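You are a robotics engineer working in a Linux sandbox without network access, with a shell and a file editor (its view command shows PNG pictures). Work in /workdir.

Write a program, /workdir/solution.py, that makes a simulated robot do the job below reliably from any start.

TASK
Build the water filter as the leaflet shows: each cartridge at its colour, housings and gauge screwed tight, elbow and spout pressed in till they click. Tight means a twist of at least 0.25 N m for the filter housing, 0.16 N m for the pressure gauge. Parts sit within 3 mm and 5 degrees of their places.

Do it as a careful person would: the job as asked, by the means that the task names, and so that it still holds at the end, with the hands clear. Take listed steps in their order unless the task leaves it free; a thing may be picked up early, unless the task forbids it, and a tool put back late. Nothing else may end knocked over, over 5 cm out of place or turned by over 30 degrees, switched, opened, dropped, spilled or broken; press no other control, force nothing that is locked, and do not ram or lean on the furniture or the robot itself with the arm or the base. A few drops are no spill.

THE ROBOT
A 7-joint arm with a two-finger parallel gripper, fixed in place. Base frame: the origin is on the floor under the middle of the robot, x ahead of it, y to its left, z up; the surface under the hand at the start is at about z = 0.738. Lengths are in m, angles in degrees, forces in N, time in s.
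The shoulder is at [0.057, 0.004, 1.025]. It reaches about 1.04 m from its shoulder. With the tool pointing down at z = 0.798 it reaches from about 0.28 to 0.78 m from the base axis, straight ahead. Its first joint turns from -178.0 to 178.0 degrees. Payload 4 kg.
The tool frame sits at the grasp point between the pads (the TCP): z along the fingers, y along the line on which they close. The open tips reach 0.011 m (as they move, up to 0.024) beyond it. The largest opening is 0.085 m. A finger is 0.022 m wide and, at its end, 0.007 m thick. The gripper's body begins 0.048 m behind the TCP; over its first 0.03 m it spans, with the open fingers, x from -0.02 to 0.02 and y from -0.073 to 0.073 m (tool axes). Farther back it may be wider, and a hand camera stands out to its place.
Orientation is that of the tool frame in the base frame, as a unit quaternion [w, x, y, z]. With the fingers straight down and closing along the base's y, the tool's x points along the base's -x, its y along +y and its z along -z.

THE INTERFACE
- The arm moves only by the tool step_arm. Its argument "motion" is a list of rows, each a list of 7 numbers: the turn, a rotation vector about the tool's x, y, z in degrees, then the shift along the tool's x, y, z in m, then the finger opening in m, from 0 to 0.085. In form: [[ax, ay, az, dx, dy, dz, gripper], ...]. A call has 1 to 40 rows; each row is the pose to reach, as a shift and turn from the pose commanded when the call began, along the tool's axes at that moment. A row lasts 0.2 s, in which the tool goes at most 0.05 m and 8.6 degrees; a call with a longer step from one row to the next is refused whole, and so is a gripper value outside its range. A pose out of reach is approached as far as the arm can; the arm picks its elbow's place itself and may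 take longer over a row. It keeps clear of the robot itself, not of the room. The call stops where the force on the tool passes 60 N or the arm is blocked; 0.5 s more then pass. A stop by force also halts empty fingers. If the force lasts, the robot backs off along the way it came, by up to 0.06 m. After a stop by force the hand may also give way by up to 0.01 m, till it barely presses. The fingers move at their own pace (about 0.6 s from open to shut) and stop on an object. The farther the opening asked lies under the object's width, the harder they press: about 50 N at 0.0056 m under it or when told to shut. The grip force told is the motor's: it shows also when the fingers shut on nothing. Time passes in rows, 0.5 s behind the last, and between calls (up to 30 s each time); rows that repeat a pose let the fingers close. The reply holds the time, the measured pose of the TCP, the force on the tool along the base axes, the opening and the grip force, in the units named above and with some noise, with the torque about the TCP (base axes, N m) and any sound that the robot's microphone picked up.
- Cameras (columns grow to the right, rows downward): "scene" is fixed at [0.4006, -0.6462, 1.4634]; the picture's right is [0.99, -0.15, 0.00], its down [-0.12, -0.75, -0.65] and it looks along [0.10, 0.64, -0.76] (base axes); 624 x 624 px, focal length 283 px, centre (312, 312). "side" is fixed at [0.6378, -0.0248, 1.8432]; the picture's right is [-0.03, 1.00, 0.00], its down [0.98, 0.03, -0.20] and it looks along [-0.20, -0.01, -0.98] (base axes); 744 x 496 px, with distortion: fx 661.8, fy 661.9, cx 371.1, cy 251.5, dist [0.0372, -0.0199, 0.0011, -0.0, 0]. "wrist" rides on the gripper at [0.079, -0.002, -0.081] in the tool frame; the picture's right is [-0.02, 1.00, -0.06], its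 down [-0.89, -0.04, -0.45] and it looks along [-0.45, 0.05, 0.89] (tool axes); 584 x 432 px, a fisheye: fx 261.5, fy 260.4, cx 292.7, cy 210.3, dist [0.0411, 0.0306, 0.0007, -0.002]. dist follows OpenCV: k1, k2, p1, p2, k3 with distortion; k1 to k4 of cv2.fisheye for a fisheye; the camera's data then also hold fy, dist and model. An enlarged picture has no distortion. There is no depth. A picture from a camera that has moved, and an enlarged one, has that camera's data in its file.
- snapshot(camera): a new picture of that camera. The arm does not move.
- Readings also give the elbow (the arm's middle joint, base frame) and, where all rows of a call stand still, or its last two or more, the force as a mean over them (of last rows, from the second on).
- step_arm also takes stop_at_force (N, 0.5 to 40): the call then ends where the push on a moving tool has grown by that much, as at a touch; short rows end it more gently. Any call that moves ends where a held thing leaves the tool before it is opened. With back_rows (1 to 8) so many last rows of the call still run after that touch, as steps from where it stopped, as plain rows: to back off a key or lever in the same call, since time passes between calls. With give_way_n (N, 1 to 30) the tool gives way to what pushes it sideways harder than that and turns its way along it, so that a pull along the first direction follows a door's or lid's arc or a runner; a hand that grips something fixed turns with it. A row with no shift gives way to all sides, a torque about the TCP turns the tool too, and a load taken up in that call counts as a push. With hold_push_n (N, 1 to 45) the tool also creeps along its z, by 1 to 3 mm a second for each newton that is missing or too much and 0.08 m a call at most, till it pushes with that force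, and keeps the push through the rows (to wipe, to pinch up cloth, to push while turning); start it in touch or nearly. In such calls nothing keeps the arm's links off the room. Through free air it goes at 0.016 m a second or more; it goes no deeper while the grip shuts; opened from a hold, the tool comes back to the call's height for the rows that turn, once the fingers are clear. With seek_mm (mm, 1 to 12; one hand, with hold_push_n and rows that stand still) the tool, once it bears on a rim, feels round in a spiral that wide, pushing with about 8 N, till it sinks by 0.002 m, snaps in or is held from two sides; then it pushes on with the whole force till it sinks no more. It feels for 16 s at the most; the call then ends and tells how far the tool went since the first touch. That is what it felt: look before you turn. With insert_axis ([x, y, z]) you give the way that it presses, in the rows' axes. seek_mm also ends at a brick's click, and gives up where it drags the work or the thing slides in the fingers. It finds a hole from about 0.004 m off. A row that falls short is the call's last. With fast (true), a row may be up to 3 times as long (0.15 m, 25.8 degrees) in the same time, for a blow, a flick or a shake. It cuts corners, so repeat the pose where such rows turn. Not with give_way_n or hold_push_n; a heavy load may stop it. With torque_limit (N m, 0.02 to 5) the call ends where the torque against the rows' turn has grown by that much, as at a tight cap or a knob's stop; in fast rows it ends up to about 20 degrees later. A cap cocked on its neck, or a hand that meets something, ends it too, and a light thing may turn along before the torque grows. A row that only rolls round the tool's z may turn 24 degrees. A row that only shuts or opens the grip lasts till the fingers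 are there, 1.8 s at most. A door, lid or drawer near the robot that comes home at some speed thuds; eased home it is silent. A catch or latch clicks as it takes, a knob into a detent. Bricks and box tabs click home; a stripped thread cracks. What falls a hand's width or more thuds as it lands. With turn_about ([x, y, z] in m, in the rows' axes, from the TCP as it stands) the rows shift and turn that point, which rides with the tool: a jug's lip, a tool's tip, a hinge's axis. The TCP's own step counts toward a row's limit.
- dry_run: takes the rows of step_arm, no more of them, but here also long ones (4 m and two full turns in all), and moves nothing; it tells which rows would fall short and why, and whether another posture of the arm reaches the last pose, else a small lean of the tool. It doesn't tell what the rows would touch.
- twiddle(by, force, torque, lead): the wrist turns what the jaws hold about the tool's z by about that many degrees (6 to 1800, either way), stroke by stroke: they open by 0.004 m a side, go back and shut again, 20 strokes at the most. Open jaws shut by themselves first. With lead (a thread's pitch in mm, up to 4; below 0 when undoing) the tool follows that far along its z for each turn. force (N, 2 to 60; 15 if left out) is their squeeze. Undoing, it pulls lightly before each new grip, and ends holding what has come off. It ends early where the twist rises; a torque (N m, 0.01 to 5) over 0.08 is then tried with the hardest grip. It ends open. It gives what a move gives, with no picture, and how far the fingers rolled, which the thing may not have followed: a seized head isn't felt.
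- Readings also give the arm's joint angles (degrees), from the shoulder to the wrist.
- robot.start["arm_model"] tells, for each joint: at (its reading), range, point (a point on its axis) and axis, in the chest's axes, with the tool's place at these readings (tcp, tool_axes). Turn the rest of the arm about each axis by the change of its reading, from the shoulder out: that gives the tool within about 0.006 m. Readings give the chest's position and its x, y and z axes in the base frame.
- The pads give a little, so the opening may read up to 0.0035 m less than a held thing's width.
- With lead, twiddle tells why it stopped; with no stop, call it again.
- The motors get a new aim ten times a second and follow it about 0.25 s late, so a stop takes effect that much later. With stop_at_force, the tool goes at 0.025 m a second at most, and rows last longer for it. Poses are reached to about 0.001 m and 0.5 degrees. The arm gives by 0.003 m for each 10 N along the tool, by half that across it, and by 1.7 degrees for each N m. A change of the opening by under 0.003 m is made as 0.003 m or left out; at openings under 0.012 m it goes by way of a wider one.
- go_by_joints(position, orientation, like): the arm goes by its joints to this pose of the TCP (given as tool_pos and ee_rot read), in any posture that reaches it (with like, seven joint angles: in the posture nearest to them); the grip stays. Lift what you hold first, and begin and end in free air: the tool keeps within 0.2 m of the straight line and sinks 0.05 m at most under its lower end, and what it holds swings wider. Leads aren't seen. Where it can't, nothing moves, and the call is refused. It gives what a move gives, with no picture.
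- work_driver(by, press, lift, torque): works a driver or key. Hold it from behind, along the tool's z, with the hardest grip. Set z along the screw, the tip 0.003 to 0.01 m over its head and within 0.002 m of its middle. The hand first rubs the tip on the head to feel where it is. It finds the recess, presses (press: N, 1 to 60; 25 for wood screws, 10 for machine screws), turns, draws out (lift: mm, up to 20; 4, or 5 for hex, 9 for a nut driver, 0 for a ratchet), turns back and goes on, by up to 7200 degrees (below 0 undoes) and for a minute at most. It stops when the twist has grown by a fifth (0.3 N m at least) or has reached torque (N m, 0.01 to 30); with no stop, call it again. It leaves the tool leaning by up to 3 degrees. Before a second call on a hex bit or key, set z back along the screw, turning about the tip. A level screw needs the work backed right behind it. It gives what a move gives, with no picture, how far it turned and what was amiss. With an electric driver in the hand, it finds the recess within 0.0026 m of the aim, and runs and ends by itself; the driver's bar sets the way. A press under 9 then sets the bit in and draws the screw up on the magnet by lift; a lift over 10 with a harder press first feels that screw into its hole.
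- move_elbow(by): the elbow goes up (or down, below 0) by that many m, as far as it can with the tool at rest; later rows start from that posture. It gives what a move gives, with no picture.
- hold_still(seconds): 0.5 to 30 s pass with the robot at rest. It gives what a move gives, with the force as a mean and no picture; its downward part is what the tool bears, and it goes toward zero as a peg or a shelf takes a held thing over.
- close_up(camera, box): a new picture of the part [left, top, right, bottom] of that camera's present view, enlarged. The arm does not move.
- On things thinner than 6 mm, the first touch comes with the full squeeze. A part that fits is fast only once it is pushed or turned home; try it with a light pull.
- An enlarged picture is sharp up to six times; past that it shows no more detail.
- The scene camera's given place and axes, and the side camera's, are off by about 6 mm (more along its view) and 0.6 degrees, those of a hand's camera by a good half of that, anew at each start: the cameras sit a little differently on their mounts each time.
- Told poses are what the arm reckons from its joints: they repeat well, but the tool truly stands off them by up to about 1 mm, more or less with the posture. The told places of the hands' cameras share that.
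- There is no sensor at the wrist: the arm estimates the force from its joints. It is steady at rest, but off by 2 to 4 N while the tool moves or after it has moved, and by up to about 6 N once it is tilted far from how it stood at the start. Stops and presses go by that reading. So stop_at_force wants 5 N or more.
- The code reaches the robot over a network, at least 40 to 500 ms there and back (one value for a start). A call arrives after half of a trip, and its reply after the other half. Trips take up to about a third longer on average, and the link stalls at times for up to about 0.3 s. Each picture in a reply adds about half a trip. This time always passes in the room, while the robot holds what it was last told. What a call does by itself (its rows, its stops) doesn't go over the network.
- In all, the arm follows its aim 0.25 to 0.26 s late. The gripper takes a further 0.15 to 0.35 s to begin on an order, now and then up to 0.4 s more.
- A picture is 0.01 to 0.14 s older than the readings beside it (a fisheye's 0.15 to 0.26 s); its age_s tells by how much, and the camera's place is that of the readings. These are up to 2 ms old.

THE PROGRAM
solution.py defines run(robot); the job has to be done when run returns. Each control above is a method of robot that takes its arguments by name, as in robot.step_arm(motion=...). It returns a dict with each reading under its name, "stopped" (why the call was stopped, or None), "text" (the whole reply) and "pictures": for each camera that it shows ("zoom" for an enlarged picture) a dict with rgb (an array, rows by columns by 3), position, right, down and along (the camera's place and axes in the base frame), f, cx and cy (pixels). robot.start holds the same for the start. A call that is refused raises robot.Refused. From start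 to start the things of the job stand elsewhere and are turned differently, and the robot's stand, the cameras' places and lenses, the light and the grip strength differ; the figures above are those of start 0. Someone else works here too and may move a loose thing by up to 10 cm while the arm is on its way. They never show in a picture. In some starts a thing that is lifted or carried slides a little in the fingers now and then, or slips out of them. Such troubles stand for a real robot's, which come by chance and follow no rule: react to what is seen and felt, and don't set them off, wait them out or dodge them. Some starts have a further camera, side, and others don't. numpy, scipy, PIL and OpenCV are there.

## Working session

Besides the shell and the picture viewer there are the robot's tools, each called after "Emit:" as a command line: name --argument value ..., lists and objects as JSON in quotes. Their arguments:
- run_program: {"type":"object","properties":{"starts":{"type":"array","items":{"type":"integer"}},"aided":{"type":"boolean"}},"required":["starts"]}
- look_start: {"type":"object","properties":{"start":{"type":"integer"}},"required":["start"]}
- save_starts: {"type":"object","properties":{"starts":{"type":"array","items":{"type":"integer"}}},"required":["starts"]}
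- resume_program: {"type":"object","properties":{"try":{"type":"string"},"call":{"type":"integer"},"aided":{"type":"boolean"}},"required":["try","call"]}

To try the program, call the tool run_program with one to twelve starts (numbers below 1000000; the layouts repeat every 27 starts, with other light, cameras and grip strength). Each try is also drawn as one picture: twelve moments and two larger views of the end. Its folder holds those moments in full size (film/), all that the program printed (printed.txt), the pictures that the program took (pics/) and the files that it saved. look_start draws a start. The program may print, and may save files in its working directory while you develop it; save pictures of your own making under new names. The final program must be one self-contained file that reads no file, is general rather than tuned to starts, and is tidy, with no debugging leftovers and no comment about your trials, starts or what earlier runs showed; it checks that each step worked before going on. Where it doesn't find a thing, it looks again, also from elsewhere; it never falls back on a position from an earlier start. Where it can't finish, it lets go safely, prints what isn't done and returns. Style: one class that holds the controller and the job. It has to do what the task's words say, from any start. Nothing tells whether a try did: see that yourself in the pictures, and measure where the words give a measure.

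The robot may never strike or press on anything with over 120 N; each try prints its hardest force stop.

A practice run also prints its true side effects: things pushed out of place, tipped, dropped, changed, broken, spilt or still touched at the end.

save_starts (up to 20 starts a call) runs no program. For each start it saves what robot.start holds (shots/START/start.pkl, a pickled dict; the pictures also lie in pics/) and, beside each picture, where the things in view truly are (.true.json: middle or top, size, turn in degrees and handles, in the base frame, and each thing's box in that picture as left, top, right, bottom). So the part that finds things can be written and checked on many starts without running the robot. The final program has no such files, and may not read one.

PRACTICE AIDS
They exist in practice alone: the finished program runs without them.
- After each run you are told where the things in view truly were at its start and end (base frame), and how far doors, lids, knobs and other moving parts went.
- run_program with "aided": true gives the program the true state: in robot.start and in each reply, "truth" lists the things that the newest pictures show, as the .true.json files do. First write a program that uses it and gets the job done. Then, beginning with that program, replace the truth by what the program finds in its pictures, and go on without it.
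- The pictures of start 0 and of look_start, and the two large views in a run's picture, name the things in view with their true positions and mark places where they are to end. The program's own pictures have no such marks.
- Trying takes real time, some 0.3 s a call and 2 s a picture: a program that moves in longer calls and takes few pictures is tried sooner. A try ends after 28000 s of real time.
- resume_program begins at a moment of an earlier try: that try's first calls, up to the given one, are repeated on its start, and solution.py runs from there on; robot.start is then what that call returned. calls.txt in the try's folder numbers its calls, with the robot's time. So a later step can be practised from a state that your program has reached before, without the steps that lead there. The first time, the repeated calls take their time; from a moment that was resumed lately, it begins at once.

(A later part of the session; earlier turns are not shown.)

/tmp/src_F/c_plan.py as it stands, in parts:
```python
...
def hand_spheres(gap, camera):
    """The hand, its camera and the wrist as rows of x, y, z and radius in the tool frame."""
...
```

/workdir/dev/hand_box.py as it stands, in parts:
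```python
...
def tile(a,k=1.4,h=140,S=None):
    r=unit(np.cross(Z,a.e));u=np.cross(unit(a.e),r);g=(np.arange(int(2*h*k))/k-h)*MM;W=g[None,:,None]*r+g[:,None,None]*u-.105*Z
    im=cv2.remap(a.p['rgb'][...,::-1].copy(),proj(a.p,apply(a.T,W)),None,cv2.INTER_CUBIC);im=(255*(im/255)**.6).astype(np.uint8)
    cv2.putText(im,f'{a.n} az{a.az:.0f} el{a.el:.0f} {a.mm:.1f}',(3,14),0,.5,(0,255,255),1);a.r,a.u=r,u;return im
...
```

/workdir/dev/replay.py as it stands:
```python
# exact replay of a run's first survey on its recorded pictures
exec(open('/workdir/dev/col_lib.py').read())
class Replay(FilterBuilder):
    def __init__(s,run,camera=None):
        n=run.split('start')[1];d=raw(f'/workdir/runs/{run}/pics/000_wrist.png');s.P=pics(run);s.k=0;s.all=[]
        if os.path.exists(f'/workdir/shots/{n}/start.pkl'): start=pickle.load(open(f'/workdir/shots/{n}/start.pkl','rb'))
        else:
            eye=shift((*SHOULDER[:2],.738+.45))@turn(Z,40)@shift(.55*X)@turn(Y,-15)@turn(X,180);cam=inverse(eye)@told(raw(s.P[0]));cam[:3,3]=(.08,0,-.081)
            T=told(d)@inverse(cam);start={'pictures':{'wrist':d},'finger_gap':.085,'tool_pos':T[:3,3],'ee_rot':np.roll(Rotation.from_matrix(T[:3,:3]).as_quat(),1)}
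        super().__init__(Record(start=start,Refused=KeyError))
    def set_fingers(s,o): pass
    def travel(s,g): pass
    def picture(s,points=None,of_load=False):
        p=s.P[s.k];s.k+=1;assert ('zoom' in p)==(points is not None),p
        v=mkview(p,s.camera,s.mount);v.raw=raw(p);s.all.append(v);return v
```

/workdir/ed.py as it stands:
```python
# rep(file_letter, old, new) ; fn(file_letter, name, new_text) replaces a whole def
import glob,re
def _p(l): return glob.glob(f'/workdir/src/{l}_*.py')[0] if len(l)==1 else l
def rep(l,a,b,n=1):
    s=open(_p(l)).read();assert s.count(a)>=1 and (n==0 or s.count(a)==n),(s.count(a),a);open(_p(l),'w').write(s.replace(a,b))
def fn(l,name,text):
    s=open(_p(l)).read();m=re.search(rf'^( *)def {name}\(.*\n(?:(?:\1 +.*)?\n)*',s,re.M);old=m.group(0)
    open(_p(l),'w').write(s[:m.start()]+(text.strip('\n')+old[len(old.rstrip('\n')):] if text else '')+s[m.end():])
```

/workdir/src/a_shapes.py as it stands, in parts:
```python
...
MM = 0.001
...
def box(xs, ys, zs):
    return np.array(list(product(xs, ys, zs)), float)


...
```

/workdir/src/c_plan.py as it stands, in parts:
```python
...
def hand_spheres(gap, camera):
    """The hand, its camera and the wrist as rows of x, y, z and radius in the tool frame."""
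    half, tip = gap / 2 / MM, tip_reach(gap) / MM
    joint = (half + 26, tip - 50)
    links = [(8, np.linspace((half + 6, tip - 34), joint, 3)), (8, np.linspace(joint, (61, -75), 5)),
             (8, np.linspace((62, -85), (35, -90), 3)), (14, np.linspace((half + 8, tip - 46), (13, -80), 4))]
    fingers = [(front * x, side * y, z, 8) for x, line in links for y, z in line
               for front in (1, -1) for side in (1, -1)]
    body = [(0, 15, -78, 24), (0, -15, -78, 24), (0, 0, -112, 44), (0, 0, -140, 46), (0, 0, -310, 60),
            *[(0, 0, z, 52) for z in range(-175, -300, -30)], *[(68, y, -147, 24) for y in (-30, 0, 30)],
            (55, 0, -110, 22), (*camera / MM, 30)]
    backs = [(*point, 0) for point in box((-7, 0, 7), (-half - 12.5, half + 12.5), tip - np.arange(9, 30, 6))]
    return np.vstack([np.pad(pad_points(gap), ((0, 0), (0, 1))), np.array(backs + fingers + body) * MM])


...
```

```bash
cd /workdir && sed -n 400,760p src/d_job.py
```

```text
    def standing_guesses(self, kind, holes):
        """A thing of this kind as it may stand in each of the holes, turned any way."""
        tilt = {"ring": 8, "spout": 3}.get(kind, 1.5)
        return [changed(make_thing(kind, hole @ turn(Z, yaw) @ turn(X, 3 * (kind == "spout")), self.base.scale),
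                        slack=(3, 3, 2, tilt, tilt, 10), hint=0.4 if kind == "gauge" else 0.6)
                for hole in holes for yaw in range(0, 360, 360 if kind in ROUND else 15)]

    def usual_guesses(self, kind, chart, others):
        """Where a thing of this kind may be: on the table or the rest, in a hole of the block or in its seat."""
        scale, count = self.base.scale, 8 if chart.size.max() > 200 else 3
        floors = (0, REST_TOP) if kind == "ring" else (0,)
        lying = [guess for attitude, floor in product(attitudes(kind), floors)
                 for guess in propose(chart, resting(kind, attitude, self.table + floor * MM, scale), count, others)]
        holes = [hole for block in self.things_of("block") for hole in self.holes_for(kind, block)]
        if kind == self.next_kind:
            holes += [self.spot_on(self.base, seat.at, z) for seat in self.open_seats(kind) for z in set(SEATED[kind])]
        low, high = chart.low, chart.low + chart.size * chart.cell
        on_chart = [hole for hole in holes if np.all((low < hole[:2, 3]) & (hole[:2, 3] < high))]
        return lying + self.standing_guesses(kind, on_chart)

    def odd_guesses(self, kind, views, others, spot, reach):
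        """Where round a spot a thing may be that has fallen onto or against another."""
        chart = make_map(views, spot - reach - 0.08, spot + reach + 0.08, 0.002 if reach < 0.25 else 0.003)
        scale, guesses = self.base.scale, []
        models = [resting(kind, attitude, self.table + floor * MM * scale, scale)
                  for attitude, floor in product(odd_attitudes(kind), (0, REST_TOP, PLATE_TOP, PORT_TOP))]
        for guess in sorted((guess for model in models for guess in propose(chart, model, 6, others)),
                            key=lambda guess: 0.1 * norm(middle_of(guess) - spot) / reach - guess.hint):
            neighbours = sum(norm(middle_of(guess) - middle_of(other)) < reach / 7 for other in guesses)
            if len(guesses) < 40 and neighbours < 4:
                guesses.append(guess)
        guesses += [make_thing(kind, self.spot_on(self.base, seat.at, 45) @ turn(axis, 20), scale)
                    for seat in self.open_seats(kind) for axis in CIRCLE[::8]]
        return [changed(guess, slack=(5, 5, 8, 10, 10, 10)) for guess in guesses]

    def find(self, kind, count, chart, others, known, near=None):
        """The most credible things of a kind on a map; odd poses count only where they fit clearly better."""
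        def best_of(guesses, others):
            for guess, (mirage_kind, place) in product(guesses, self.mirages):
                guess.hint *= 0.5 if mirage_kind == kind and norm(middle_of(guess) - place) < 0.02 else 1
            guesses = [changed(guess, hint=guess.hint * min(1, 1.3 + 3 * self.depth_in_area(middle_of(guess))))
                       for guess in guesses if self.depth_in_area(middle_of(guess)) > -0.3
                       and (near is None or norm(middle_of(guess) - near) < 0.04)]
            filled = [seat for seat in self.seats if seat.kind == kind and seat.part is not None]
            return [thing for thing in settle(chart.views, guesses, others)
                    if all(self.offset_from(seat, thing).aside > 12 for seat in filled)]

        again = [changed(thing) for thing in known if thing.kind == kind]
        found = best_of(again + self.usual_guesses(kind, chart, others), others)[:count]
        limit = 0.72 if kind == "ring" else SURE
        sure = [thing for thing in found if thing.score > limit]
        spot, reach = (self.last_held_at, 0.08 + 0.08 * len(self.failed_grips)) if near is None else (near, 0.04)
        if len(sure) == count or kind != self.next_kind or spot is None:
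            return found
        doubtful = [thing for thing in found if thing.score <= limit]
        odd = best_of(self.odd_guesses(kind, chart.views, others + sure, spot, reach), others + sure)
        rivals = sorted(doubtful + [changed(thing, score=thing.score - 0.08) for thing in odd],
                        key=lambda thing: doubt(thing) / (1 + norm(middle_of(thing) - spot)))
        return distinct(sure + rivals)[:count]

    def find_block(self, chart, known):
        """Of the things that look like the fitting block, the likeliest, where a spout standing in it counts too.

        Each is fitted again from all sides, since its upper and lower edges are easily taken for each other.
        """
        def joint_doubt(block):
            holes = self.holes_for("spout", block)
            spouts = settle(chart.views, self.standing_guesses("spout", holes), [block, *others])
            return doubt(block) * max([SEEN] + [spout.score for spout in spouts])

        others, nudges = self.obstacles(), box((0, -3, 3), (0, -3, 3), [0]) * MM
        guesses = [changed(block, pose=block.pose @ shift(nudge))
                   for block, nudge in product(self.find("block", 3, chart, others, known), nudges)]
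        return sorted(settle(chart.views, guesses, others), key=joint_doubt)[:1]

    def examine(self, part):
        """Measures a part anew from two sides."""
        views, middle = self.look_round(part), middle_of(part)
        chart = make_map(views, middle - 0.12, middle + 0.12, 0.002)
        found = self.find(part.kind, 1, chart, self.obstacles(but=part), [part], middle)
        if not found or found[0].score < SEEN:
            self.mirages.append((part.kind, middle))
            raise RuntimeError(f"the {part.kind} isn't where it was seen")
        part.pose, part.score = found[0].pose, found[0].score
        if part.kind == "cartridge":
            part.colour = colour_of(views, part)
            if part.pose[2, 2] < 0.2 and part.pose[:3, 2] @ (middle - SHOULDER) > 0:
                part.pose = part.pose @ shift(2 * part.shape.middle) @ turn(Y, 180)

    def glance(self, thing, slack, reaches=(5, 3, 2, 1.5), least=SEEN):
        """Fits a thing to one view from where the hand is, and takes over the pose if it fits well enough."""
        corners = apply(thing.pose, thing.shape.cloud)
        fitted = fit([self.picture(corners)], thing, slack, reaches, self.obstacles(but=thing))
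        if fitted.score > least:
            thing.pose, thing.score = fitted.pose, fitted.score
        drift = norm(apply(fitted.pose, thing.shape.cloud) - corners).max()
        return Record(seen=fitted.score > least, in_view=fitted.points_in_view > 80,
                      unmoved=fitted.score > 0.33 and drift < 3 * MM)

    def glance_at_base(self):
        return self.glance(self.base, (4, 4, 0.7, 0.1, 0.1, 2), (10, 7, 5, 3, 2, 1.5, 1), SURE)

    def check_base(self):
        """Corrects the base's pose, from other places if it doesn't show well from here."""
        base = self.glance_at_base()
        if base.in_view and not base.seen:
            self.find_base()

    def base_has_moved(self):
        """Corrects the base's pose; tells whether its place is in view without it."""
        base = self.glance_at_base()
        return base.in_view and not (base.seen or base.unmoved)

    def load(self):
        """The held part, posed in the room."""
        return changed(self.held, pose=self.tool @ self.held.pose)

    def measure_load(self):
        """Sees how the held part sits between the fingers, where it may have slid or swivelled.

        One view tells little about depth, so a small shift along the line of sight is hardly believed.
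        """
        load, pads = self.load(), self.tool @ shift((tip_reach(self.gap) - 0.009) * Z)
        views, others = [self.picture(apply(load.pose, load.shape.skin), of_load=True)], self.obstacles()
        axis = X if load.kind == "ring" else Y

        def slip(thing):
            return inverse(pads) @ thing.pose @ inverse(load.pose) @ pads

        def merit(thing):
            return thing.score - 0.004 * (norm(slip(thing)[:3, 3]) / MM + norm(rotation_vector(slip(thing))))

        def loose_fits(guesses, reaches):
            fits = [fit(views, guess, (4, 0.7, 4, 1 + 7 * axis[0], 8, 5), reaches, others, pads) for guess in guesses]
            return sorted(fits, key=merit, reverse=True)

        best = fit(views, load, (0.8, 0.7, 0.7, 0.8, 2, 3), (4, 3, 2, 1.5, 1), others, pads)
        if best.score < 0.75:
            guesses = [changed(load, pose=pads @ turn(axis, swivel) @ shift(slide * MM) @ inverse(pads) @ load.pose)
                       for slide, swivel in product(box((-12, -5, 0, 5, 12), [0], (0, 10)), (0, -10, 10, -25, 25))]
            slid = loose_fits(loose_fits(guesses, (7, 5, 3, 2))[:8], (4, 3, 2, 1.5, 1))[0]
            way, sight = pads[:3, :3] @ slip(slid)[:3, 3], unit((pads - views[0].pose)[:3, 3])
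            if merit(slid) > best.score + 0.1:
                best = changed(slid, pose=shift(-0.7 * (norm(way) < 7 * MM) * (way @ sight) * sight) @ slid.pose)
        if best.score > 0.3:
            self.held.pose = inverse(self.tool) @ best.pose

    # ------------------------------------------------------------------ choosing grips and places

    def free_spots(self):
        """A few places on the table with much room round them."""
        grid = box(np.arange(0.2, 0.8, 0.02), np.arange(-0.6, 0.8, 0.02), [self.table + 0.015])
        spots = np.array([spot for spot in grid if self.depth_in_area(spot) > 0.04])
        room = np.min([distance_to(thing, spots) for thing in self.obstacles()], axis=0)
        merit = np.minimum(room, 0.13) - 0.3 * abs(norm((spots - SHOULDER)[:, :2]) - 0.58)
        chosen = []
        for index in np.argsort(-merit):
            if all(norm(spots[index] - other) > 0.12 for other, _ in chosen) and len(chosen) < 3:
                chosen.append((spots[index], room[index]))
        return chosen

    def seat_berth(self, seat):
        """A berth says where a part is put down, how high a rim stands there, and from how high it is lowered.

        Elbow and spout are let go a little early, lest they click before they are turned the right way.
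        """
        rim = self.spot_on(self.base, seat.at, PORT_TOP)[2, 3]
        foot = SEATED[seat.kind][0] + 4 * (seat.kind not in ROUND)
        above = SEATED["cartridge"][0] + 115 if seat.kind == "housing" else PORT_TOP + 28
        return Record(pose=self.spot_on(self.base, seat.at, foot), rim=rim, cost=0, seat=seat,
                      hover=self.spot_on(self.base, seat.at, above)[2, 3])

    def side_berths(self, part):
        """Places where a part can wait for a better grip; they cost more with every wait, most where it was before."""
        berths = []
        for block, at in product(self.things_of("block"), BLOCK_HOLES if part.kind in STEMS else ()):
            mouth = self.spot_on(block, at, BLOCK_TOP)[:3, 3]
            if all(distance_to(other, mouth + 0.015 * Z) > 0.03 for other in self.obstacles(but=block)):
                berths.append(Record(pose=self.spot_on(block, at, BLOCK_TOP - STEMS[part.kind]), rim=mouth[2],
                                     hover=mouth[2] + 0.028, cost=5, seat=None))
        for (spot, room), attitude in product(self.free_spots(), attitudes(part.kind)):
            upright = attitude[2, 2] > 0.9
            if room > part.shape.radius + 0.005 and attitude[2, 2] > -0.9 and not (upright and part.kind in STEMS):
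                for yaw in (0,) if upright else range(-90, 91, 30):
                    inward = turn(Z, heading(SHOULDER - spot) + yaw - heading(attitude[:, 2]))
                    lying = resting(part.kind, inward @ attitude, self.table, part.scale)
                    pose = shift((spot - middle_of(lying)) * (1, 1, 0)) @ lying.pose
                    effort = 0 if upright else abs(yaw) / 180 + regrip_strain(changed(lying, pose=pose))
                    berths.append(Record(pose=pose, rim=self.table, hover=pose[2, 3] + 0.03, seat=None,
                                         cost=8 - 3 * attitude[2, 2] + effort))
        for berth, pose in product(berths, self.waits):
            alike = norm((berth.pose - pose)[:3, 3]) < 0.06 and angle(berth.pose[:3, 2], pose[:3, 2]) < 20
            berth.cost += 1 + 3 * alike
        return berths

    def tool_at(self, berth, part, local, width, bearing):
        """The tool's poses over a berth and in it, where the part sinks until it or the fingers come to rest.

        The bearing is that of the part in the berth or, if the part is round, that of the fingers.
        """
        tool = berth.pose @ turn(Z, bearing - heading(local[:, 1]) * (part.kind in ROUND)) @ local
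        short = max(0, berth.rim + 1.2 * MM - apply(tool, pad_points(width))[:, 2].min())
        return shift((berth.hover - berth.pose[2, 3]) * Z) @ tool, shift(short * Z) @ tool

    def plan_put(self, part, local, width, berths, limit=np.inf):
        """The cheapest way, under a limit, to put down a part on which the tool has the pose `local`."""
        best, spheres = Record(cost=limit), self.hand(width + 0.01)
        for berth, bearing in product(berths, range(0, 360, 15)):
            spin, upright = abs(wrap(bearing)) * (part.kind not in ROUND), berth.pose[2, 2] > 0.9
            if berth.cost >= best.cost or spin > upright * (90 if part.kind == "spout" else 180):
                continue
            over, tool = self.tool_at(berth, part, local, width, bearing)
            poses = [over, (over + tool) / 2, tool, tool @ shift(-STAND_OFF * Z)]
            cost = berth.cost + slant(tool) + spin / 150
            if tool[2, 2] < 0.1 and abs(tool[2, 1]) < 0.2 + 0.3 * bool(berth.seat) and cost < best.cost:
                joints, effort = easiest_posture(poses)
                if cost + effort < best.cost:
                    cost += effort + crowding(spheres, poses, self.obstacles(but=part), self.table)
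                    best = Record(cost=cost, berth=berth, bearing=bearing, joints=joints) if cost < best.cost else best
        return best

    def plan_take(self, part, grip):
        """Adds to a grip the tool's pose, the opening, the posture to come from and the cost."""
        grip.tool = part.pose @ grip.local
        felt = 3 * MM if part.kind == "ring" else 0
        way_in = [grip.tool @ shift(-back * Z) for back in (STAND_OFF, 0.025, 0.012, felt)]
        grip.joints, effort = easiest_posture([way_in[0], grip.tool, shift(0.03 * Z) @ grip.tool])
        grip.cost += effort + 1.5 * self.failed_grips.count(grip.family)
        if grip.cost < np.inf:
            others, spares = self.obstacles(but=part), [(0.007, 0.7)] + [(0.014, 0)] * (part.kind != "ring")
            cost, grip.opening = min((crowding(self.hand(grip.width + spare), way_in, others, self.table) + extra,
                                      grip.width + spare) for spare, extra in spares)
            grip.cost += cost + slant(grip.tool) + 3.5 * hides_own_foot(part, apply(grip.local, self.camera[:3, 3]))
            own = clearances(self.hand(grip.width + 3 * MM), way_in, [part], 0).min()
            if part.kind != "ring" and own < -0.5 * MM:
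                grip.cost = np.inf
        return grip

    def plan_transfer(self, part, berths):
        """The cheapest grip by which a part can be both taken and put down in one of the berths."""
        best, tried = Record(cost=np.inf), set()
        for grip in sorted((self.plan_take(part, grip) for grip in grips_on(part, self.table)), key=lambda g: g.cost):
            family = grip.family if part.kind in ROUND else id(grip)
            if grip.cost < best.cost and family not in tried:
                tried.add(family)
                grip.cost += self.plan_put(part, grip.local, grip.width, berths, best.cost).cost
                best = grip if grip.cost < best.cost else best
        return best

    def plan_twist(self, part, turns):
        """The grip from above that turns a seated part farthest toward one of the turns (degrees, upward axis)."""
        options = []
        for grip in grips_on(part, self.table):
            from_above = angle(grip.local[:3, 2], -Z) < (1 if part.kind in ROUND else 31)
            if from_above and self.plan_take(part, grip).cost < np.inf:
                for wanted in turns:
                    angles = np.linspace(0, wanted, int(abs(wanted) / 10) + 2)
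                    poses = [part.pose @ turn(Z, degrees) @ shift(-4 * MM * Z) @ grip.local for degrees in angles]
                    room = clearances(self.hand(grip.opening), poses, self.obstacles(but=part), self.table).min(0)
                    count = min(len(follow(grip.joints, poses)), np.argmin(np.r_[room, 0] > MM))
                    if count > 1:
                        reached = angles[count - 1]
                        effort = strain(follow(grip.joints, poses[:count])[-1])
                        options.append(changed(grip, turn=reached, cost=grip.cost + effort + abs(wanted - reached) / 10
                                               + 3 * (reached != wanted) + abs(wanted) / 180))
        if not options:
            raise RuntimeError(f"there is no room to turn the {part.kind}")
        return min(options, key=lambda option: option.cost)

    def escapes(self, part):
        """For each level direction in which a part can slide, the length that gives it most room, and a cost."""
        skin, others, shifts = apply(part.pose, part.shape.skin[::3]), self.obstacles(but=part), []
        column = np.vstack([skin, skin + 0.06 * Z, skin + 0.12 * Z])

        def room(points):
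            return min(0.07, *(distance_to(other, points).min() for other in others))

        for way in CIRCLE[::2]:
            options = []
            for length in np.arange(0.015, 0.155, 0.015):
                if room(skin + length * way) < min(0, room(skin)) - 3 * MM:
                    break
                end = middle_of(part) + length * way
                outside = max(0, -self.depth_in_area(end), norm((end - SHOULDER)[:2]) - 0.67)
                options.append((10 * length + 150 * outside - 100 * room(column + length * way), length))
            shifts += [(*option, way) for option in sorted(options)[:1]]
        return sorted(shifts, key=lambda option: option[0])

    def plan_push(self, part):
        """The cheapest stroke of the shut finger tips that pushes a part into the open."""
        best, spheres, others = Record(cost=np.inf), self.hand(0), self.obstacles(but=part)
        skin = apply(part.pose, part.shape.skin)
        middle = skin.mean(0)
        leans = [turn(axis, lean) for lean in (0, 25, 45) for axis in (CIRCLE[::6] if lean else [X])]
        hands = [lean @ turn(Z, roll) @ HAND_DOWN @ shift(-tip_reach(0) * Z)
                 for lean in leans for roll in (0, 90, 180, 270)]
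        heights = (0, max(middle[2] - 6 * MM, self.table + 1.5 * MM)), (1.5, skin[:, 2].max() - 4 * MM)
        for (cost, length, way), (extra, height), hand in product(self.escapes(part), heights, hands):
            in_lane = abs((skin - middle) @ np.cross(Z, way)) < 0.011
            tips = np.r_[middle[:2], height] + (((skin - middle) @ way).min(where=in_lane, initial=0) - 0.017) * way
            start = shift(tips) @ turn(Z, heading(way)) @ hand
            start[2, 3] += height - apply(start, pad_points(0))[:, 2].min()
            cost += extra + slant(start) + 3 * self.failed_grips.count(tuple(way))
            if cost < best.cost:
                stroke = [shift(far * way) @ start for far in np.linspace(0, length + 0.008, 6)]
                poses = [start @ shift(-STAND_OFF * Z), *stroke]
                joints, effort = easiest_posture(poses)
                if effort < np.inf and (crowding(spheres, poses[:2], [part], self.table)
                                        + crowding(spheres, poses, others, self.table)) < 1.5:
                    best = Record(cost=cost, joints=joints, start=start, end=poses[-1], way=way, shift=length * way)
        return best

    # ------------------------------------------------------------------ handling

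    def reach_for(self, part, grip):
        """Brings the open fingers round a part, checking on the way that it is still there.

        A ring is so thin that the tips are left pressing lightly on what it lies on.
        """
        self.grip_family = grip.family
        self.set_fingers(max(grip.opening, 0.03))
        self.travel(grip.joints)
        before = part.pose
        if not self.glance(part, (2, 2, 0.5, 0.3, 0.3, 2)).seen:
            raise RuntimeError(f"the {part.kind} has moved")
        if part.kind in ROUND:
            part.pose = part.pose @ turn(Z, -rotation_vector(inverse(before) @ part.pose)[2])
        tool = part.pose @ grip.local
        self.opening = grip.opening
        self.move(tool @ shift(-(STAND_OFF - 5 * MM) * Z))
        touched = self.feel(tool @ shift(2.2 * MM * (part.kind == "ring") * Z))
        if self.short_of(tool) > (2.5 + 0.4 * len(self.failed_grips)) * MM:
            self.move(tool @ shift(-STAND_OFF * Z), pace=0.01)
            raise RuntimeError(f"the fingers met something on their way to the {part.kind}")
        if touched:
            self.move(tool @ shift((MM * (2 if part.kind == "ring" else -0.7) - self.short_of(tool)) * Z))

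    def shut_on(self, part, grip):
        self.set_fingers(0)
        if not grip.width * 0.75 - 2 * MM < self.gap < grip.width + 4 * MM:
            raise RuntimeError(f"the fingers missed the {part.kind}")

    def take(self, part, grip):
        self.reach_for(part, grip)
        self.shut_on(part, grip)
        self.things = [thing for thing in self.things if thing is not part]
        self.held = changed(part, pose=inverse(grip.local), width=grip.width)
        self.move(shift(0.035 * Z) @ self.tool, pace=0.008)
        self.measure_load()

    def release(self, part=None):
        """Stops pushing, opens the fingers a little and draws them back."""
        self.held = None
        if norm(self.way_to(self.tool)[3:]) > 2 * MM:
            self.move(self.tool)
        self.set_fingers(max(self.gap + 0.01, 0.014))
        if part and part.kind == "elbow" and part.pose[2, 2] > 0.9:
            self.let_down(part)
        self.move(self.aim @ shift(-STAND_OFF * Z), pace=0.01)

    def let_down(self, elbow):
```

```bash
cd /workdir && sed -n 760,1095p src/d_job.py
```

```text
    def let_down(self, elbow):
        """Lowers the opened hand as far as there is room, since the elbow may hang on a finger by its barb."""
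        for depth in (13, 10, 7, 4):
            poses = [shift(-depth * MM * Z) @ self.aim @ shift(-back * Z) for back in np.linspace(0, STAND_OFF, 4)]
            room = clearances(self.hand(self.gap), poses, self.obstacles(but=elbow), self.table).min()
            if room > 0.3 * MM and len(follow(self.joints, poses)) == len(poses):
                self.feel(poses[0])
                return

    def hover(self, berths):
        """Carries the held part over the best berth until it and the base are seen to be as planned."""
        looked = False
        for _ in range(5):
            plan = self.plan_put(self.held, inverse(self.held.pose), self.held.width, berths())
            if plan.cost == np.inf:
                break
            self.travel(plan.joints)
            seat = plan.berth.seat
            if seat and self.base_has_moved() and not looked:
                looked = self.find_base()
                continue
            self.measure_load()
            berth = self.seat_berth(seat) if seat else plan.berth
            over, tool = self.tool_at(berth, self.held, inverse(self.held.pose), self.held.width, plan.bearing)
            if norm(self.way_to(over)[:3]) < 6 and norm(self.way_to(over)[3:]) < 0.012:
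                self.align(over)
                return berth, tool
        raise RuntimeError(f"the {self.held.kind} can't be put down as it is held")

    def lower(self, berth, tool):
        """Lowers the held part into a berth, dabbing round in rings where it catches; tells whether it went in.

        Where the fingers let a stem in by a few mm only, it counts as in from half of that, or once it has sunk
        clearly below the level at which the other dabs ended.
        """
        over, levels = self.aim, []
        depth = berth.rim + MM - (tool @ self.held.pose)[2, 3]
        allowed = np.clip(depth / 2, 1.7 * MM, 4 * MM) if self.held.kind in STEMS else 4 * MM
        inner = [0 * Z, 1.5 * CIRCLE[::8]]
        for offset in MM * np.vstack([*inner, 3 * CIRCLE[::4], *inner, 4.5 * CIRCLE[::3]]):
            if levels:
                self.move(shift(offset + (levels[-1] + 3 * MM) * Z) @ tool)
            self.feel(shift(offset - 2 * MM * Z) @ tool)
            levels.append(self.tool[2, 3] - tool[2, 3])
            sunk = levels[-1] < min(4 * MM, np.median(levels) - 2.5 * MM)
            if levels[-1] < allowed or sunk or berth.rim == self.table:
                self.move(shift(offset + (levels[-1] + 0.4 * MM) * Z) @ tool)
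                return True
        self.move(over)
        return False

    def put(self, berths):
        """Puts the held part down in the best of the berths and lets go; gives the part as it is then."""
        for _ in range(2):
            berth, tool = self.hover(berths)
            if self.lower(berth, tool):
                break
            self.find_base()
        else:
            raise RuntimeError(f"the {self.held.kind} doesn't go in")
        part = self.load()
        part.pose[2, 3] = berth.pose[2, 3]
        self.things.append(part)
        self.waits = [] if berth.seat else [*self.waits, berth.pose]
        self.release(part)
        seen = part.kind in ("cartridge", *TWIST) and self.glance(part, (1.5, 1.5, 1, 1.5, 1.5, 15), least=SURE).seen
        if not (seen and berth.seat and self.sits_in(berth.seat, part)):
            self.examine(part)
        return part

    def offset_from(self, seat, part):
        """How far a part is from home: sideways and upward (mm), and its lean and turn (degrees)."""
        local = inverse(self.spot_on(self.base, seat.at, SEATED[seat.kind][1])) @ part.pose
        return Record(aside=norm(local[:2, 3]) / MM, above=local[2, 3] / MM, lean=angle(local[:3, 2], Z),
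                      turn=heading(local[:, 0]) * (part.kind not in ROUND))

    def sits_in(self, seat, part):
        off, (first, home) = self.offset_from(seat, part), SEATED[seat.kind]
        if first == home:
            return off.aside < 4.5 and off.above < 4 and off.lean < 7
        return off.aside < 8 and off.above < first - home + 6 and off.lean < 20

    def thumb_on(self, ring, seat):
        """Wipes the high side of a ring that has caught on its boss off the rim, with the shut finger tips."""
        outward = -unit(ring.pose[:3, 2] * (1, 1, 0))
        tips = self.spot_on(self.base, seat.at, PORT_TOP)[:3, 3] + 0.021 * ring.scale * outward
        tools = [shift(tips + tip_reach(0) * Z) @ turn(Z, heading(outward) + roll) @ HAND_DOWN for roll in (90, -90)]
        (joints, cost), tool = min(((easiest_posture([shift(0.025 * Z) @ tool, tool]), tool) for tool in tools),
                                   key=lambda option: option[0][1])
        if cost == np.inf:
            raise RuntimeError("the ring is out of reach")
        self.set_fingers(0)
        self.travel(joints)
        self.feel(shift(-1.5 * MM * Z) @ tool)
        self.move(shift(0.012 * outward - 1.5 * MM * Z) @ tool, pace=1.5 * MM)
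        self.feel(shift(0.012 * outward - 0.011 * Z) @ tool)
        self.move(shift(0.016 * outward + 0.04 * Z) @ tool, pace=0.01)
        ring.pose = self.seat_berth(seat).pose
        self.examine(ring)

    def push_clear(self, part):
        """Pushes a part that the fingers can't get round away from what stands beside it."""
        stroke = self.plan_push(part) if part.score > SURE else None
        if stroke is None or stroke.cost == np.inf:
            raise RuntimeError(f"the {part.kind} can't be gripped where it lies")
        self.grip_family = tuple(stroke.way)
        self.set_fingers(0)
        self.travel(stroke.joints)
        if self.feel(stroke.start):
            raise RuntimeError(f"the fingers met something on their way to the {part.kind}")
        self.feel(stroke.end)
        part.pose = shift(stroke.shift + (self.tool - stroke.end)[:3, 3]) @ part.pose
        self.move(shift(-4 * MM * stroke.way) @ self.aim @ shift(-STAND_OFF * Z), pace=0.01)
        self.examine(part)

    def roll(self, degrees, pace, **options):
        """Rolls the tool about its axis; tells whether that was stopped."""
        count = min(40, int(abs(degrees) / pace) + 1)
        return self.step(np.linspace(0, (0, 0, degrees, 0, 0, 0), count + 1)[1:], **options)

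    def tighten(self, twist):
        """Turns on in small steps, for as long as the twist, measured at rest, is under the one asked for."""
        for _ in range(10):
            self.roll(1.5, 1)
            if self.reading["torque"][2] > twist:
                return

    def base_turned_along(self, part):
        """Whether the base is seen to have turned about a part that is screwed into it."""
        views, axis = [self.picture(apply(self.base.pose, self.base.shape.cloud))], shift(part.pose[:3, 3])
        guesses = [changed(self.base, pose=axis @ turn(Z, -degrees) @ inverse(axis) @ self.base.pose)
                   for degrees in range(0, 45, 4)]
        fits = [fit(views, guess, (2, 2, 0.7, 0.1, 0.1, 2), (7, 5, 3, 2, 1.5), self.things) for guess in guesses]
        best = max(fits, key=lambda base: base.score)
        return best.score > SURE and heading((inverse(self.base.pose) @ best.pose)[:, 0]) < -3

    def screw(self, part):
        """Screws a seated part down, stroke by stroke, until the twist that letting go takes away is enough.

        The base stands loose, but it takes more than the twist asked for to turn it on the table.
        """
        grip = self.plan_twist(part, [-220])
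        self.reach_for(part, grip)
        start, turned, (enough, aimed) = self.aim, 0, TWIST[part.kind]
        while turned < 2000:
            self.shut_on(part, grip)
            stopped = self.roll(-grip.turn, 8, hold_push_n=5, torque_limit=aimed)
            if stopped:
                self.tighten(aimed)
            loaded = self.reading["torque"][2]
            rolled = (heading((inverse(start) @ self.tool)[:, 0]) + 10) % 360 - 10
            height = self.tool[2, 3] - start[2, 3]
            self.set_fingers(grip.width + 0.008)
            twist = loaded - self.reading["torque"][2]
            if stopped and twist > enough:
                print(f"The {part.kind} is tight at {twist:.2f} N m.")
                self.release()
                return
            aimed = TWIST[part.kind][1] + stopped * max(0, self.reading["torque"][2])
            turned += max(rolled, 30)
            self.roll(-rolled, 23)
            self.align(shift(height * Z) @ start)
            if stopped and self.base_turned_along(part):
                print(f"The {part.kind} is so tight that the base turns along.")
                self.release()
                return
        raise RuntimeError(f"the {part.kind} doesn't get tight")

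    def orient(self, part, seat):
        """Turns a seated part the right way, measuring it anew after every larger turn, and ends holding it."""
        for _ in range(6):
            self.check_base()
            off = self.offset_from(seat, part).turn
            grip = self.plan_twist(part, [-off, 360 * np.sign(off) - off] if part.kind == "elbow" else [-off])
            self.reach_for(part, grip)
            self.shut_on(part, grip)
            height = (self.offset_from(seat, part).above + 1) * MM
            upright = self.spot_on(self.base, seat.at, SEATED[seat.kind][1]) @ shift(height * Z)
            for degrees in np.linspace(off, off + grip.turn, int(abs(grip.turn) / 30) + 2)[1:]:
                self.move(upright @ turn(Z, degrees) @ grip.local)
            if abs(off) < 6 and abs(off + grip.turn) < 1:
                return
            part.pose = upright @ turn(Z, off + grip.turn)
            self.release()
            self.examine(part)
        raise RuntimeError(f"the {part.kind} can't be turned the right way")

    def press(self, part, seat):
        """Presses a seated part straight down, ever harder, until it clicks."""
        self.orient(part, seat)
        self.pause()
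        idle = np.array(self.reading["force"])
        for _ in range(30):
            push = self.reading["force"] - idle
            if "snap" in self.sounds or norm(self.reading["force"]) > 54:
                break
            way = MM * np.r_[np.clip(0.1 * push[:2], -1, 1), -2 if push[2] < 40 else -1.2]
            if self.step([np.r_[0, 0, 0, way @ self.aim[:3, :3]]]):
                break
        self.release()
        if "snap" not in self.sounds:
            raise RuntimeError(f"the {part.kind} didn't click")
        print(f"The {part.kind} clicked.")

    # ------------------------------------------------------------------ the steps

    def seat_by_colour(self, cartridge):
        """A cartridge's seat when all loose ones are paired with the open seats so that the colours agree best."""
        loose = [cartridge] + [other for other in self.things_of("cartridge")
                               if other is not cartridge and other.score > SURE]

        def mismatch(seats):
            return sum(norm(seat.colour - part.colour) ** 2 for seat, part in zip(seats, loose))

        return min(permutations(self.open_seats("cartridge")), key=mismatch)[0]

    def seat_for(self, part):
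        """The open seat that a part sits in, or else the next one that it belongs in."""
        if part.kind == "cartridge":
            return self.seat_by_colour(part)
        seats = self.open_seats(part.kind)
        return next((seat for seat in seats if self.offset_from(seat, part).aside < 30), seats[0])

    def rank(self, part):
        """Parts that lie on the base come first, being in the others' way; then those that are easiest to get at."""
        on_base = distance_to(self.base, (*middle_of(part)[:2], self.table + 0.02)) < 0
        cost = 0 if on_base else self.plan_transfer(part, [self.seat_berth(self.seat_for(part))]).cost
        return part.score < SEEN, cost

    def mount_next(self, kind):
        """Takes a part to its seat, by way of other places if it needs another grip, and makes it fast."""
        parts = self.things_of(kind)
        if not parts:
            raise RuntimeError(f"no {kind} is in sight")
        part = parts[0] if len(parts) == 1 else min(parts, key=self.rank)
        self.examine(part)
        seat, earlier_loss = self.seat_for(part), self.last_held_at

        def berths():
            return [self.seat_berth(seat), *self.side_berths(part)]

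        for _ in range(7):
            if self.sits_in(seat, part):
                break
            if kind == "ring" and self.offset_from(seat, part).aside < 6:
                self.thumb_on(part, seat)
                continue
            grip = self.plan_transfer(part, berths())
            if grip.cost == np.inf:
                self.push_clear(part)
                continue
            self.take(part, grip)
            part = self.put(berths)
        else:
            raise RuntimeError(f"the {kind} doesn't stay in its seat")
        if kind in TWIST:
            self.screw(part)
        elif kind in PORTS and "snap" not in self.sounds:
            self.press(part, seat)
        self.confirm(part, seat)
        self.last_held_at = earlier_loss

    def confirm(self, part, seat):
        """Checks that a part is home, and from then on counts it as a piece of the base."""
        if part.kind not in ("ring", "cartridge"):
            part.pose = self.spot_on(self.base, seat.at, SEATED[seat.kind][1])
            self.examine(part)
            self.check_base()
            off = self.offset_from(seat, part)
            if max(off.aside, abs(off.above)) > 3 or max(off.lean, abs(off.turn)) > 5:
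                raise RuntimeError(f"the {part.kind} isn't home")
        seat.part = inverse(self.base.pose) @ part.pose
        self.things = [thing for thing in self.things if thing is not part]
        size = MM * self.base.scale
        mounted = [(None, apply(seat.part, corners * size) / size)
                   for seat in self.seats if seat.part is not None for _, corners in SHAPES[seat.kind]]
        self.base.shape = make_shape(SHAPES["base"] + mounted, self.base.scale)

    def attempt(self, action, *arguments):
        """Runs an action; tells whether it went through."""
        try:
            action(*arguments)
        except (RuntimeError, self.robot.Refused) as trouble:
            print(f"Setback: {trouble}")
            return False
        return True

    def lay_aside(self):
        """Lays the held part on a free piece of the table, however it is held."""
        spot = self.free_spots()[0][0]
        over = shift(spot + 0.16 * Z) @ turn(Z, heading(spot - SHOULDER)) @ turn(X, 180)
        joints, cost = easiest_posture([over])
        if cost < np.inf:
            self.attempt(self.travel, joints)
        self.feel(shift(-0.165 * Z) @ self.aim)
        self.release()

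    def let_go(self):
        """Leaves the hand empty and above things; a part that it carries is first set down."""
        self.attempt(self.pause)
        if self.held:
            self.attempt(self.put, lambda: self.side_berths(self.held))
        if self.held:
            self.attempt(self.lay_aside)
        if self.held or clearances(self.hand(self.gap), [self.tool], self.obstacles(), self.table).min() < 0.012:
            self.release()
        if self.tool[2, 3] < self.table + 0.22:
            self.travel(raised(self.joints, 0.1))

    def go_home(self):
        """Takes the hand high over the table, with the elbow up."""
        home = shift((0.42, 0, self.table + 0.41))
        if self.base:
            self.travel(easiest_posture([home @ turn(X, 180)])[0])
        else:
            self.move(shift(home[:3, 3] - self.tool[:3, 3]) @ self.tool, pace=0.04)
            self.swing(easiest_posture([home @ turn(X, 180)])[0])

    def build(self):
        self.attempt(self.go_home)
        going_well = False
        for kind in PARTS:
            self.sounds = ""
            while self.open_seats(kind) and len(self.failed_grips) < 6:
                going_well = (going_well or self.attempt(self.survey)) and self.attempt(self.mount_next, kind)
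                self.failed_grips = [] if going_well else [*self.failed_grips, self.grip_family]
                self.grip_family = None
                if not going_well:
                    self.attempt(self.let_go)
        self.attempt(self.go_home)
        missing = [seat.kind for seat in self.seats if seat.part is None]
        print(f"Not done: {', '.join(missing)}" if missing else "The filter is built.")


def run(robot):
    FilterBuilder(robot).build()
```

```bash
cd /workdir && cat dev/hand_box.py; cat dev/wd.py; cat dev/s1073.py; ls runs | tail -15
```

```text
exec(open('/workdir/dev/pad_data.py').read().split("def one")[0])
np.set_printoptions(precision=1,suppress=True,linewidth=200)
def proj(p,W):
    L=apply(inverse(told(p)),W.reshape(-1,3));K=np.array([[p['f'],0,p['cx']-.5],[0,p.get('fy',p['f']),p['cy']-.5],[0,0,1.]])
    if p.get('model')=='fisheye': q=cv2.fisheye.projectPoints(L[None],np.zeros(3),np.zeros(3),K,np.array(p['dist'],float))[0]
    else: q=cv2.projectPoints(L,np.zeros(3),np.zeros(3),K,np.array(p.get('dist',[0]*5),float))[0]
    return q.reshape(*W.shape[:-1],2).astype(np.float32)
A=[]
for n in sorted(map(int,os.listdir('/workdir/shots'))):
    cam,s=cam_of(n);T=shift(s['tool_pos']);T[:3,:3]=Rotation.from_quat(np.roll(s['ee_rot'],-1)).as_matrix()
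    for name in ('scene','side'):
        if name in s['pictures']:
            p=s['pictures'][name];e=apply(inverse(T),p['position'])+.105*Z;q=proj(p,apply(T,np.array([-.1*Z])))[0]
            if 20<q[0]<p['rgb'].shape[1]-20 and 20<q[1]<p['rgb'].shape[0]-20: A.append(Record(n=n,name=name,p=p,T=T,cam=cam,az=heading(e),el=90-angle(e,-Z),mm=norm(e)/p['f']*1e3,e=e))
def tile(a,k=1.4,h=140,S=None):
    r=unit(np.cross(Z,a.e));u=np.cross(unit(a.e),r);g=(np.arange(int(2*h*k))/k-h)*MM;W=g[None,:,None]*r+g[:,None,None]*u-.105*Z
    im=cv2.remap(a.p['rgb'][...,::-1].copy(),proj(a.p,apply(a.T,W)),None,cv2.INTER_CUBIC);im=(255*(im/255)**.6).astype(np.uint8)
    cv2.putText(im,f'{a.n} az{a.az:.0f} el{a.el:.0f} {a.mm:.1f}',(3,14),0,.5,(0,255,255),1);a.r,a.u=r,u;return im
if __name__=='__main__':
    print(len(A),sorted((round(a.az),round(a.el)) for a in A)[::4])
    side=sorted([a for a in A if abs(abs(a.az)-90)<10],key=lambda a:a.mm*(20+abs(a.el)))[:3]
    back=sorted([a for a in A if abs(a.az)>125],key=lambda a:a.mm*(40+abs(a.el)))[:2]
    front=sorted([a for a in A if abs(a.az)<55],key=lambda a:a.mm*(40+abs(a.el)))[:3-len(back)]
    I=[tile(a) for a in side+back+front]
    for im in I:
        for t in range(0,392,28): cv2.line(im,(t,380),(t,391),(0,0,255));cv2.line(im,(0,t),(10,t),(0,0,255))
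    cv2.imwrite('/workdir/dev/sheet.png',np.vstack([np.hstack(I[:3]),np.hstack(I[3:])]))
from dv import *
exec(compile(open('/workdir/src/d_job.py').read(),'/workdir/src/d_job.py','exec'))
def W(s):
    j=FilterBuilder.__new__(FilterBuilder);vars(j).update(pickle.load(open(f'/workdir/dev/world{s}.pkl','rb')))
    for t in [j.base]+j.things: t.shape=make_thing(t.kind,t.pose,t.scale).shape
    j.failed_grips=[];j.waits=[];j.mirages=[];j.held=None;j.last_held_at=None
    return j
def why(j,p):
    print(p.kind,'at',(middle_of(p)*1e3).astype(int),'r',round(norm((middle_of(p)-SHOULDER)[:2]),2),'tilt',round(angle(p.pose[:3,2],Z)),'axis rel',round(wrap(heading(p.pose[:,2])-heading(middle_of(p)-SHOULDER))),'low',round((apply(p.pose,p.shape.cloud)[:,2].min()-j.table)*1e3,1),
      [(o.kind,int(distance_to(o,apply(p.pose,p.shape.skin)).min()*1e3)) for o in j.obstacles(but=p) if distance_to(o,apply(p.pose,p.shape.skin)).min()<.1])
    G=[j.plan_take(p,g) for g in grips_on(p,j.table)];seat=j.seat_for(p);SB=j.side_berths(p)
    for lean in sorted({g.family[0] for g in G}):
        H=[g for g in G if g.family[0]==lean];ok=[g for g in H if g.cost<np.inf]
        print('  ',lean,len(H),'reach',sum(g.joints is not None for g in H),'ok',len(ok),[(g.family[1],round(g.cost,1),round(j.plan_put(p,g.local,g.width,[j.seat_berth(seat)]).cost,1),round(j.plan_put(p,g.local,g.width,SB).cost,1)) for g in sorted(ok,key=lambda g:g.cost)[:2]],end='')
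        R=[g for g in H if g.joints is not None]
        if R and not ok:
            O=j.obstacles(but=p)+[p];C=[clearances(j.hand(g.width+.007),[g.tool@shift(-b*Z) for b in (0,.012,.025,.045)],O,j.table).min(1) for g in R];c=max(C,key=min)
            print([(n,round(x*1e3,1)) for n,x in zip(['table']+[o.kind for o in O],c) if x<.002],end='')
        print()
def plot(j,name='/tmp/a.png'):
    im=np.full((560,700,3),255,np.uint8)
    for t in sorted(j.obstacles(),key=lambda t:middle_of(t)[2]):
        for c in t.shape.corners:
            P=apply(t.pose,c);cv2.polylines(im,[cv2.convexHull(np.c_[420-P[:,1]*520,570-P[:,0]*520].astype(np.int32))],True,{'elbow':(0,0,255),'gauge':(255,0,0)}.get(t.kind,(0,0,0)))
    return im
def rundir(s): return sorted(glob.glob((f'/workdir/runs/*_start{s}' if '_' not in str(s) else f'/workdir/runs/{s}')+'/dev.pkl'))[-1][:-8]
def fits(s): return pickle.load(open(rundir(s)+'/dev.pkl','rb'))[1]
def unslim(t,seats=()):
    x=make_thing(*t)
    if x.kind=='base':
        size=MM*x.scale;x.shape=make_shape(SHAPES['base']+[(None,apply(p,c*size)/size) for k,p in seats if p is not None for _,c in SHAPES[k]],x.scale)
    return x
def state(s,tag,k=-1):
    d=[f for f in fits(s) if f['tag']==tag][k];j=W(4);T=[unslim(t,d['seats']) for t in d['things']];j.base,j.things=T[0],T[1:]
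    for x,(k,p) in zip(j.seats,d['seats']): x.part=p
    j.camera,j.table,j.table_area,j.reading=d['camera'],d['table'],d['area'],d['reading'];j.last_held_at=d.get('last');j.failed_grips=d.get('fails',[]);return j
def fitrec(s,i):
    import json
    f=[f for f in fits(s) if f.get('i')==i][0];P=sorted(glob.glob(rundir(s)+'/pics/*.png'),key=lambda p:int(p.split('/')[-1].split('_')[0]));P=[p for p in P if '/000_' not in p];views=[]
    for n,pose,tool,gap in f['views']:
        d=json.load(open(P[n-1][:-4]+'.json'));d['rgb']=cv2.imread(P[n-1])[...,::-1].copy();v=make_view(d,tool,gap,np.eye(4));v=make_view(d,tool,gap,inverse(v.pose)@pose);v.raw=d;v.tool=tool;v.gap=gap;views.append(v)
    return Record(views=views,before=unslim(f['before'],f['seats']),after=unslim(f['after'],f['seats']),others=[unslim(o,f['seats']) for o in f['others']],truth=f['truth'])
def survey(s,k):
    import json
    f=[f for f in fits(s) if f['tag']=='prestock'][k];j=state(s,'prestock',k);P=sorted(glob.glob(rundir(s)+'/pics/*.png'),key=lambda p:int(p.split('/')[-1].split('_')[0]));P=[p for p in P if '/000_' not in p];views=[]
    for n,pose,tool,gap in f['views']:
        d=json.load(open(P[n-1][:-4]+'.json'));d['rgb']=cv2.imread(P[n-1])[...,::-1].copy();v=make_view(d,tool,gap,np.eye(4));v=make_view(d,tool,gap,inverse(v.pose)@pose);v.raw=d;v.tool=tool;v.gap=gap;views.append(v)
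    return j,views,{x['name']+str(x['centre']):x for x in f['truth']}
def remeasure(r):
    v=r.views[0];b=r.before
    class J(FilterBuilder):
        tool=v.tool;gap=v.gap
        def picture(s,*a): return v
        def obstacles(s): return []
    j=J.__new__(J);j.held=changed(b,pose=inverse(v.tool)@b.pose);j.measure_load();return j.load()
def sc(v,t): return round(fit([v],t,(1,)*6,()).score,2)
exec(open('/workdir/dev/replay.py').read())
np.set_printoptions(precision=2,suppress=True,linewidth=200)
run='051_start1073'
class R(Replay):
    def feel_table_height(s): return .7420
if not os.path.exists('/tmp/s1073.pkl'):
    r=R(run);r.survey();pickle.dump({k:v for k,v in vars(r).items() if k not in('robot','all','lens')},open('/tmp/s1073.pkl','wb'))
j=FilterBuilder.__new__(FilterBuilder);vars(j).update(pickle.load(open('/tmp/s1073.pkl','rb')))
def Vw(n,gap=.085):
    p=glob.glob(f'/workdir/runs/{run}/pics/{n:03d}_*.png')[0];v=mkview(p,j.camera,j.mount,gap);v.raw=raw(p);return v
050_start1056
050_start1065
050_start1073
051_start1073
051_start1075
051_start1076
051_start1077
051_start1078
051_start1079
053_start1032
053_start1043
053_start1056
053_start1073
053_start1076
053_start1079
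```

```bash
cd /workdir && cat > /tmp/e.py <<'EOF'
from ed import *
rep('c','''    body = [(0, 15, -78, 24), (0, -15, -78, 24), (0, 0, -112, 44), (0, 0, -140, 46), (0, 0, -310, 60),
            *[(0, 0, z, 52) for z in range(-175, -300, -30)], *[(68, y, -147, 24) for y in (-30, 0, 30)],
            (55, 0, -110, 22), (*camera / MM, 30)]
''','''    body = [(0, 15, -78, 24), (0, -15, -78, 24), (0, 0, -112, 44), (0, 0, -140, 46), (0, 0, -310, 60),
            *[(0, 0, z, 52) for z in range(-175, -300, -30)], *[(68, y, -147, 24) for y in (-30, 0, 30)],
            *[(*point, 8) for point in box([-51], (-11, 0, 11), (-94, -108, -122))],
            (55, 0, -110, 22), (*camera / MM, 30), (*camera / MM + (7, 0, -14), 25)]
''')
EOF
PYTHONPATH=. python /tmp/e.py
cat > dev/hand_ov.py <<'EOF'
__name__='x'
exec(open('/workdir/dev/hand_box.py').read())
side=sorted([a for a in A if abs(abs(a.az)-90)<10],key=lambda a:a.mm*(20+abs(a.el)))[:2]
back=sorted([a for a in A if abs(a.az)>125],key=lambda a:a.mm*(40+abs(a.el)))[:1]
I=[];k=1.9;h=130
for a in side+back:
    im=tile(a,k,h);S=hand_spheres(.085,a.cam[:3,3])
    for x,y,z,r in S[-26:]:
        d=np.array([x,y,z])+.105*Z
        cv2.circle(im,(int((d@a.r/MM+h)*k),int((d@a.u/MM+h)*k)),int(r/MM*k),(0,255,0),1)
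    I.append(im)
cv2.imwrite('/workdir/dev/sheet.png',np.hstack(I))
EOF
./py dev/hand_ov.py
```

```text
(no output)
```

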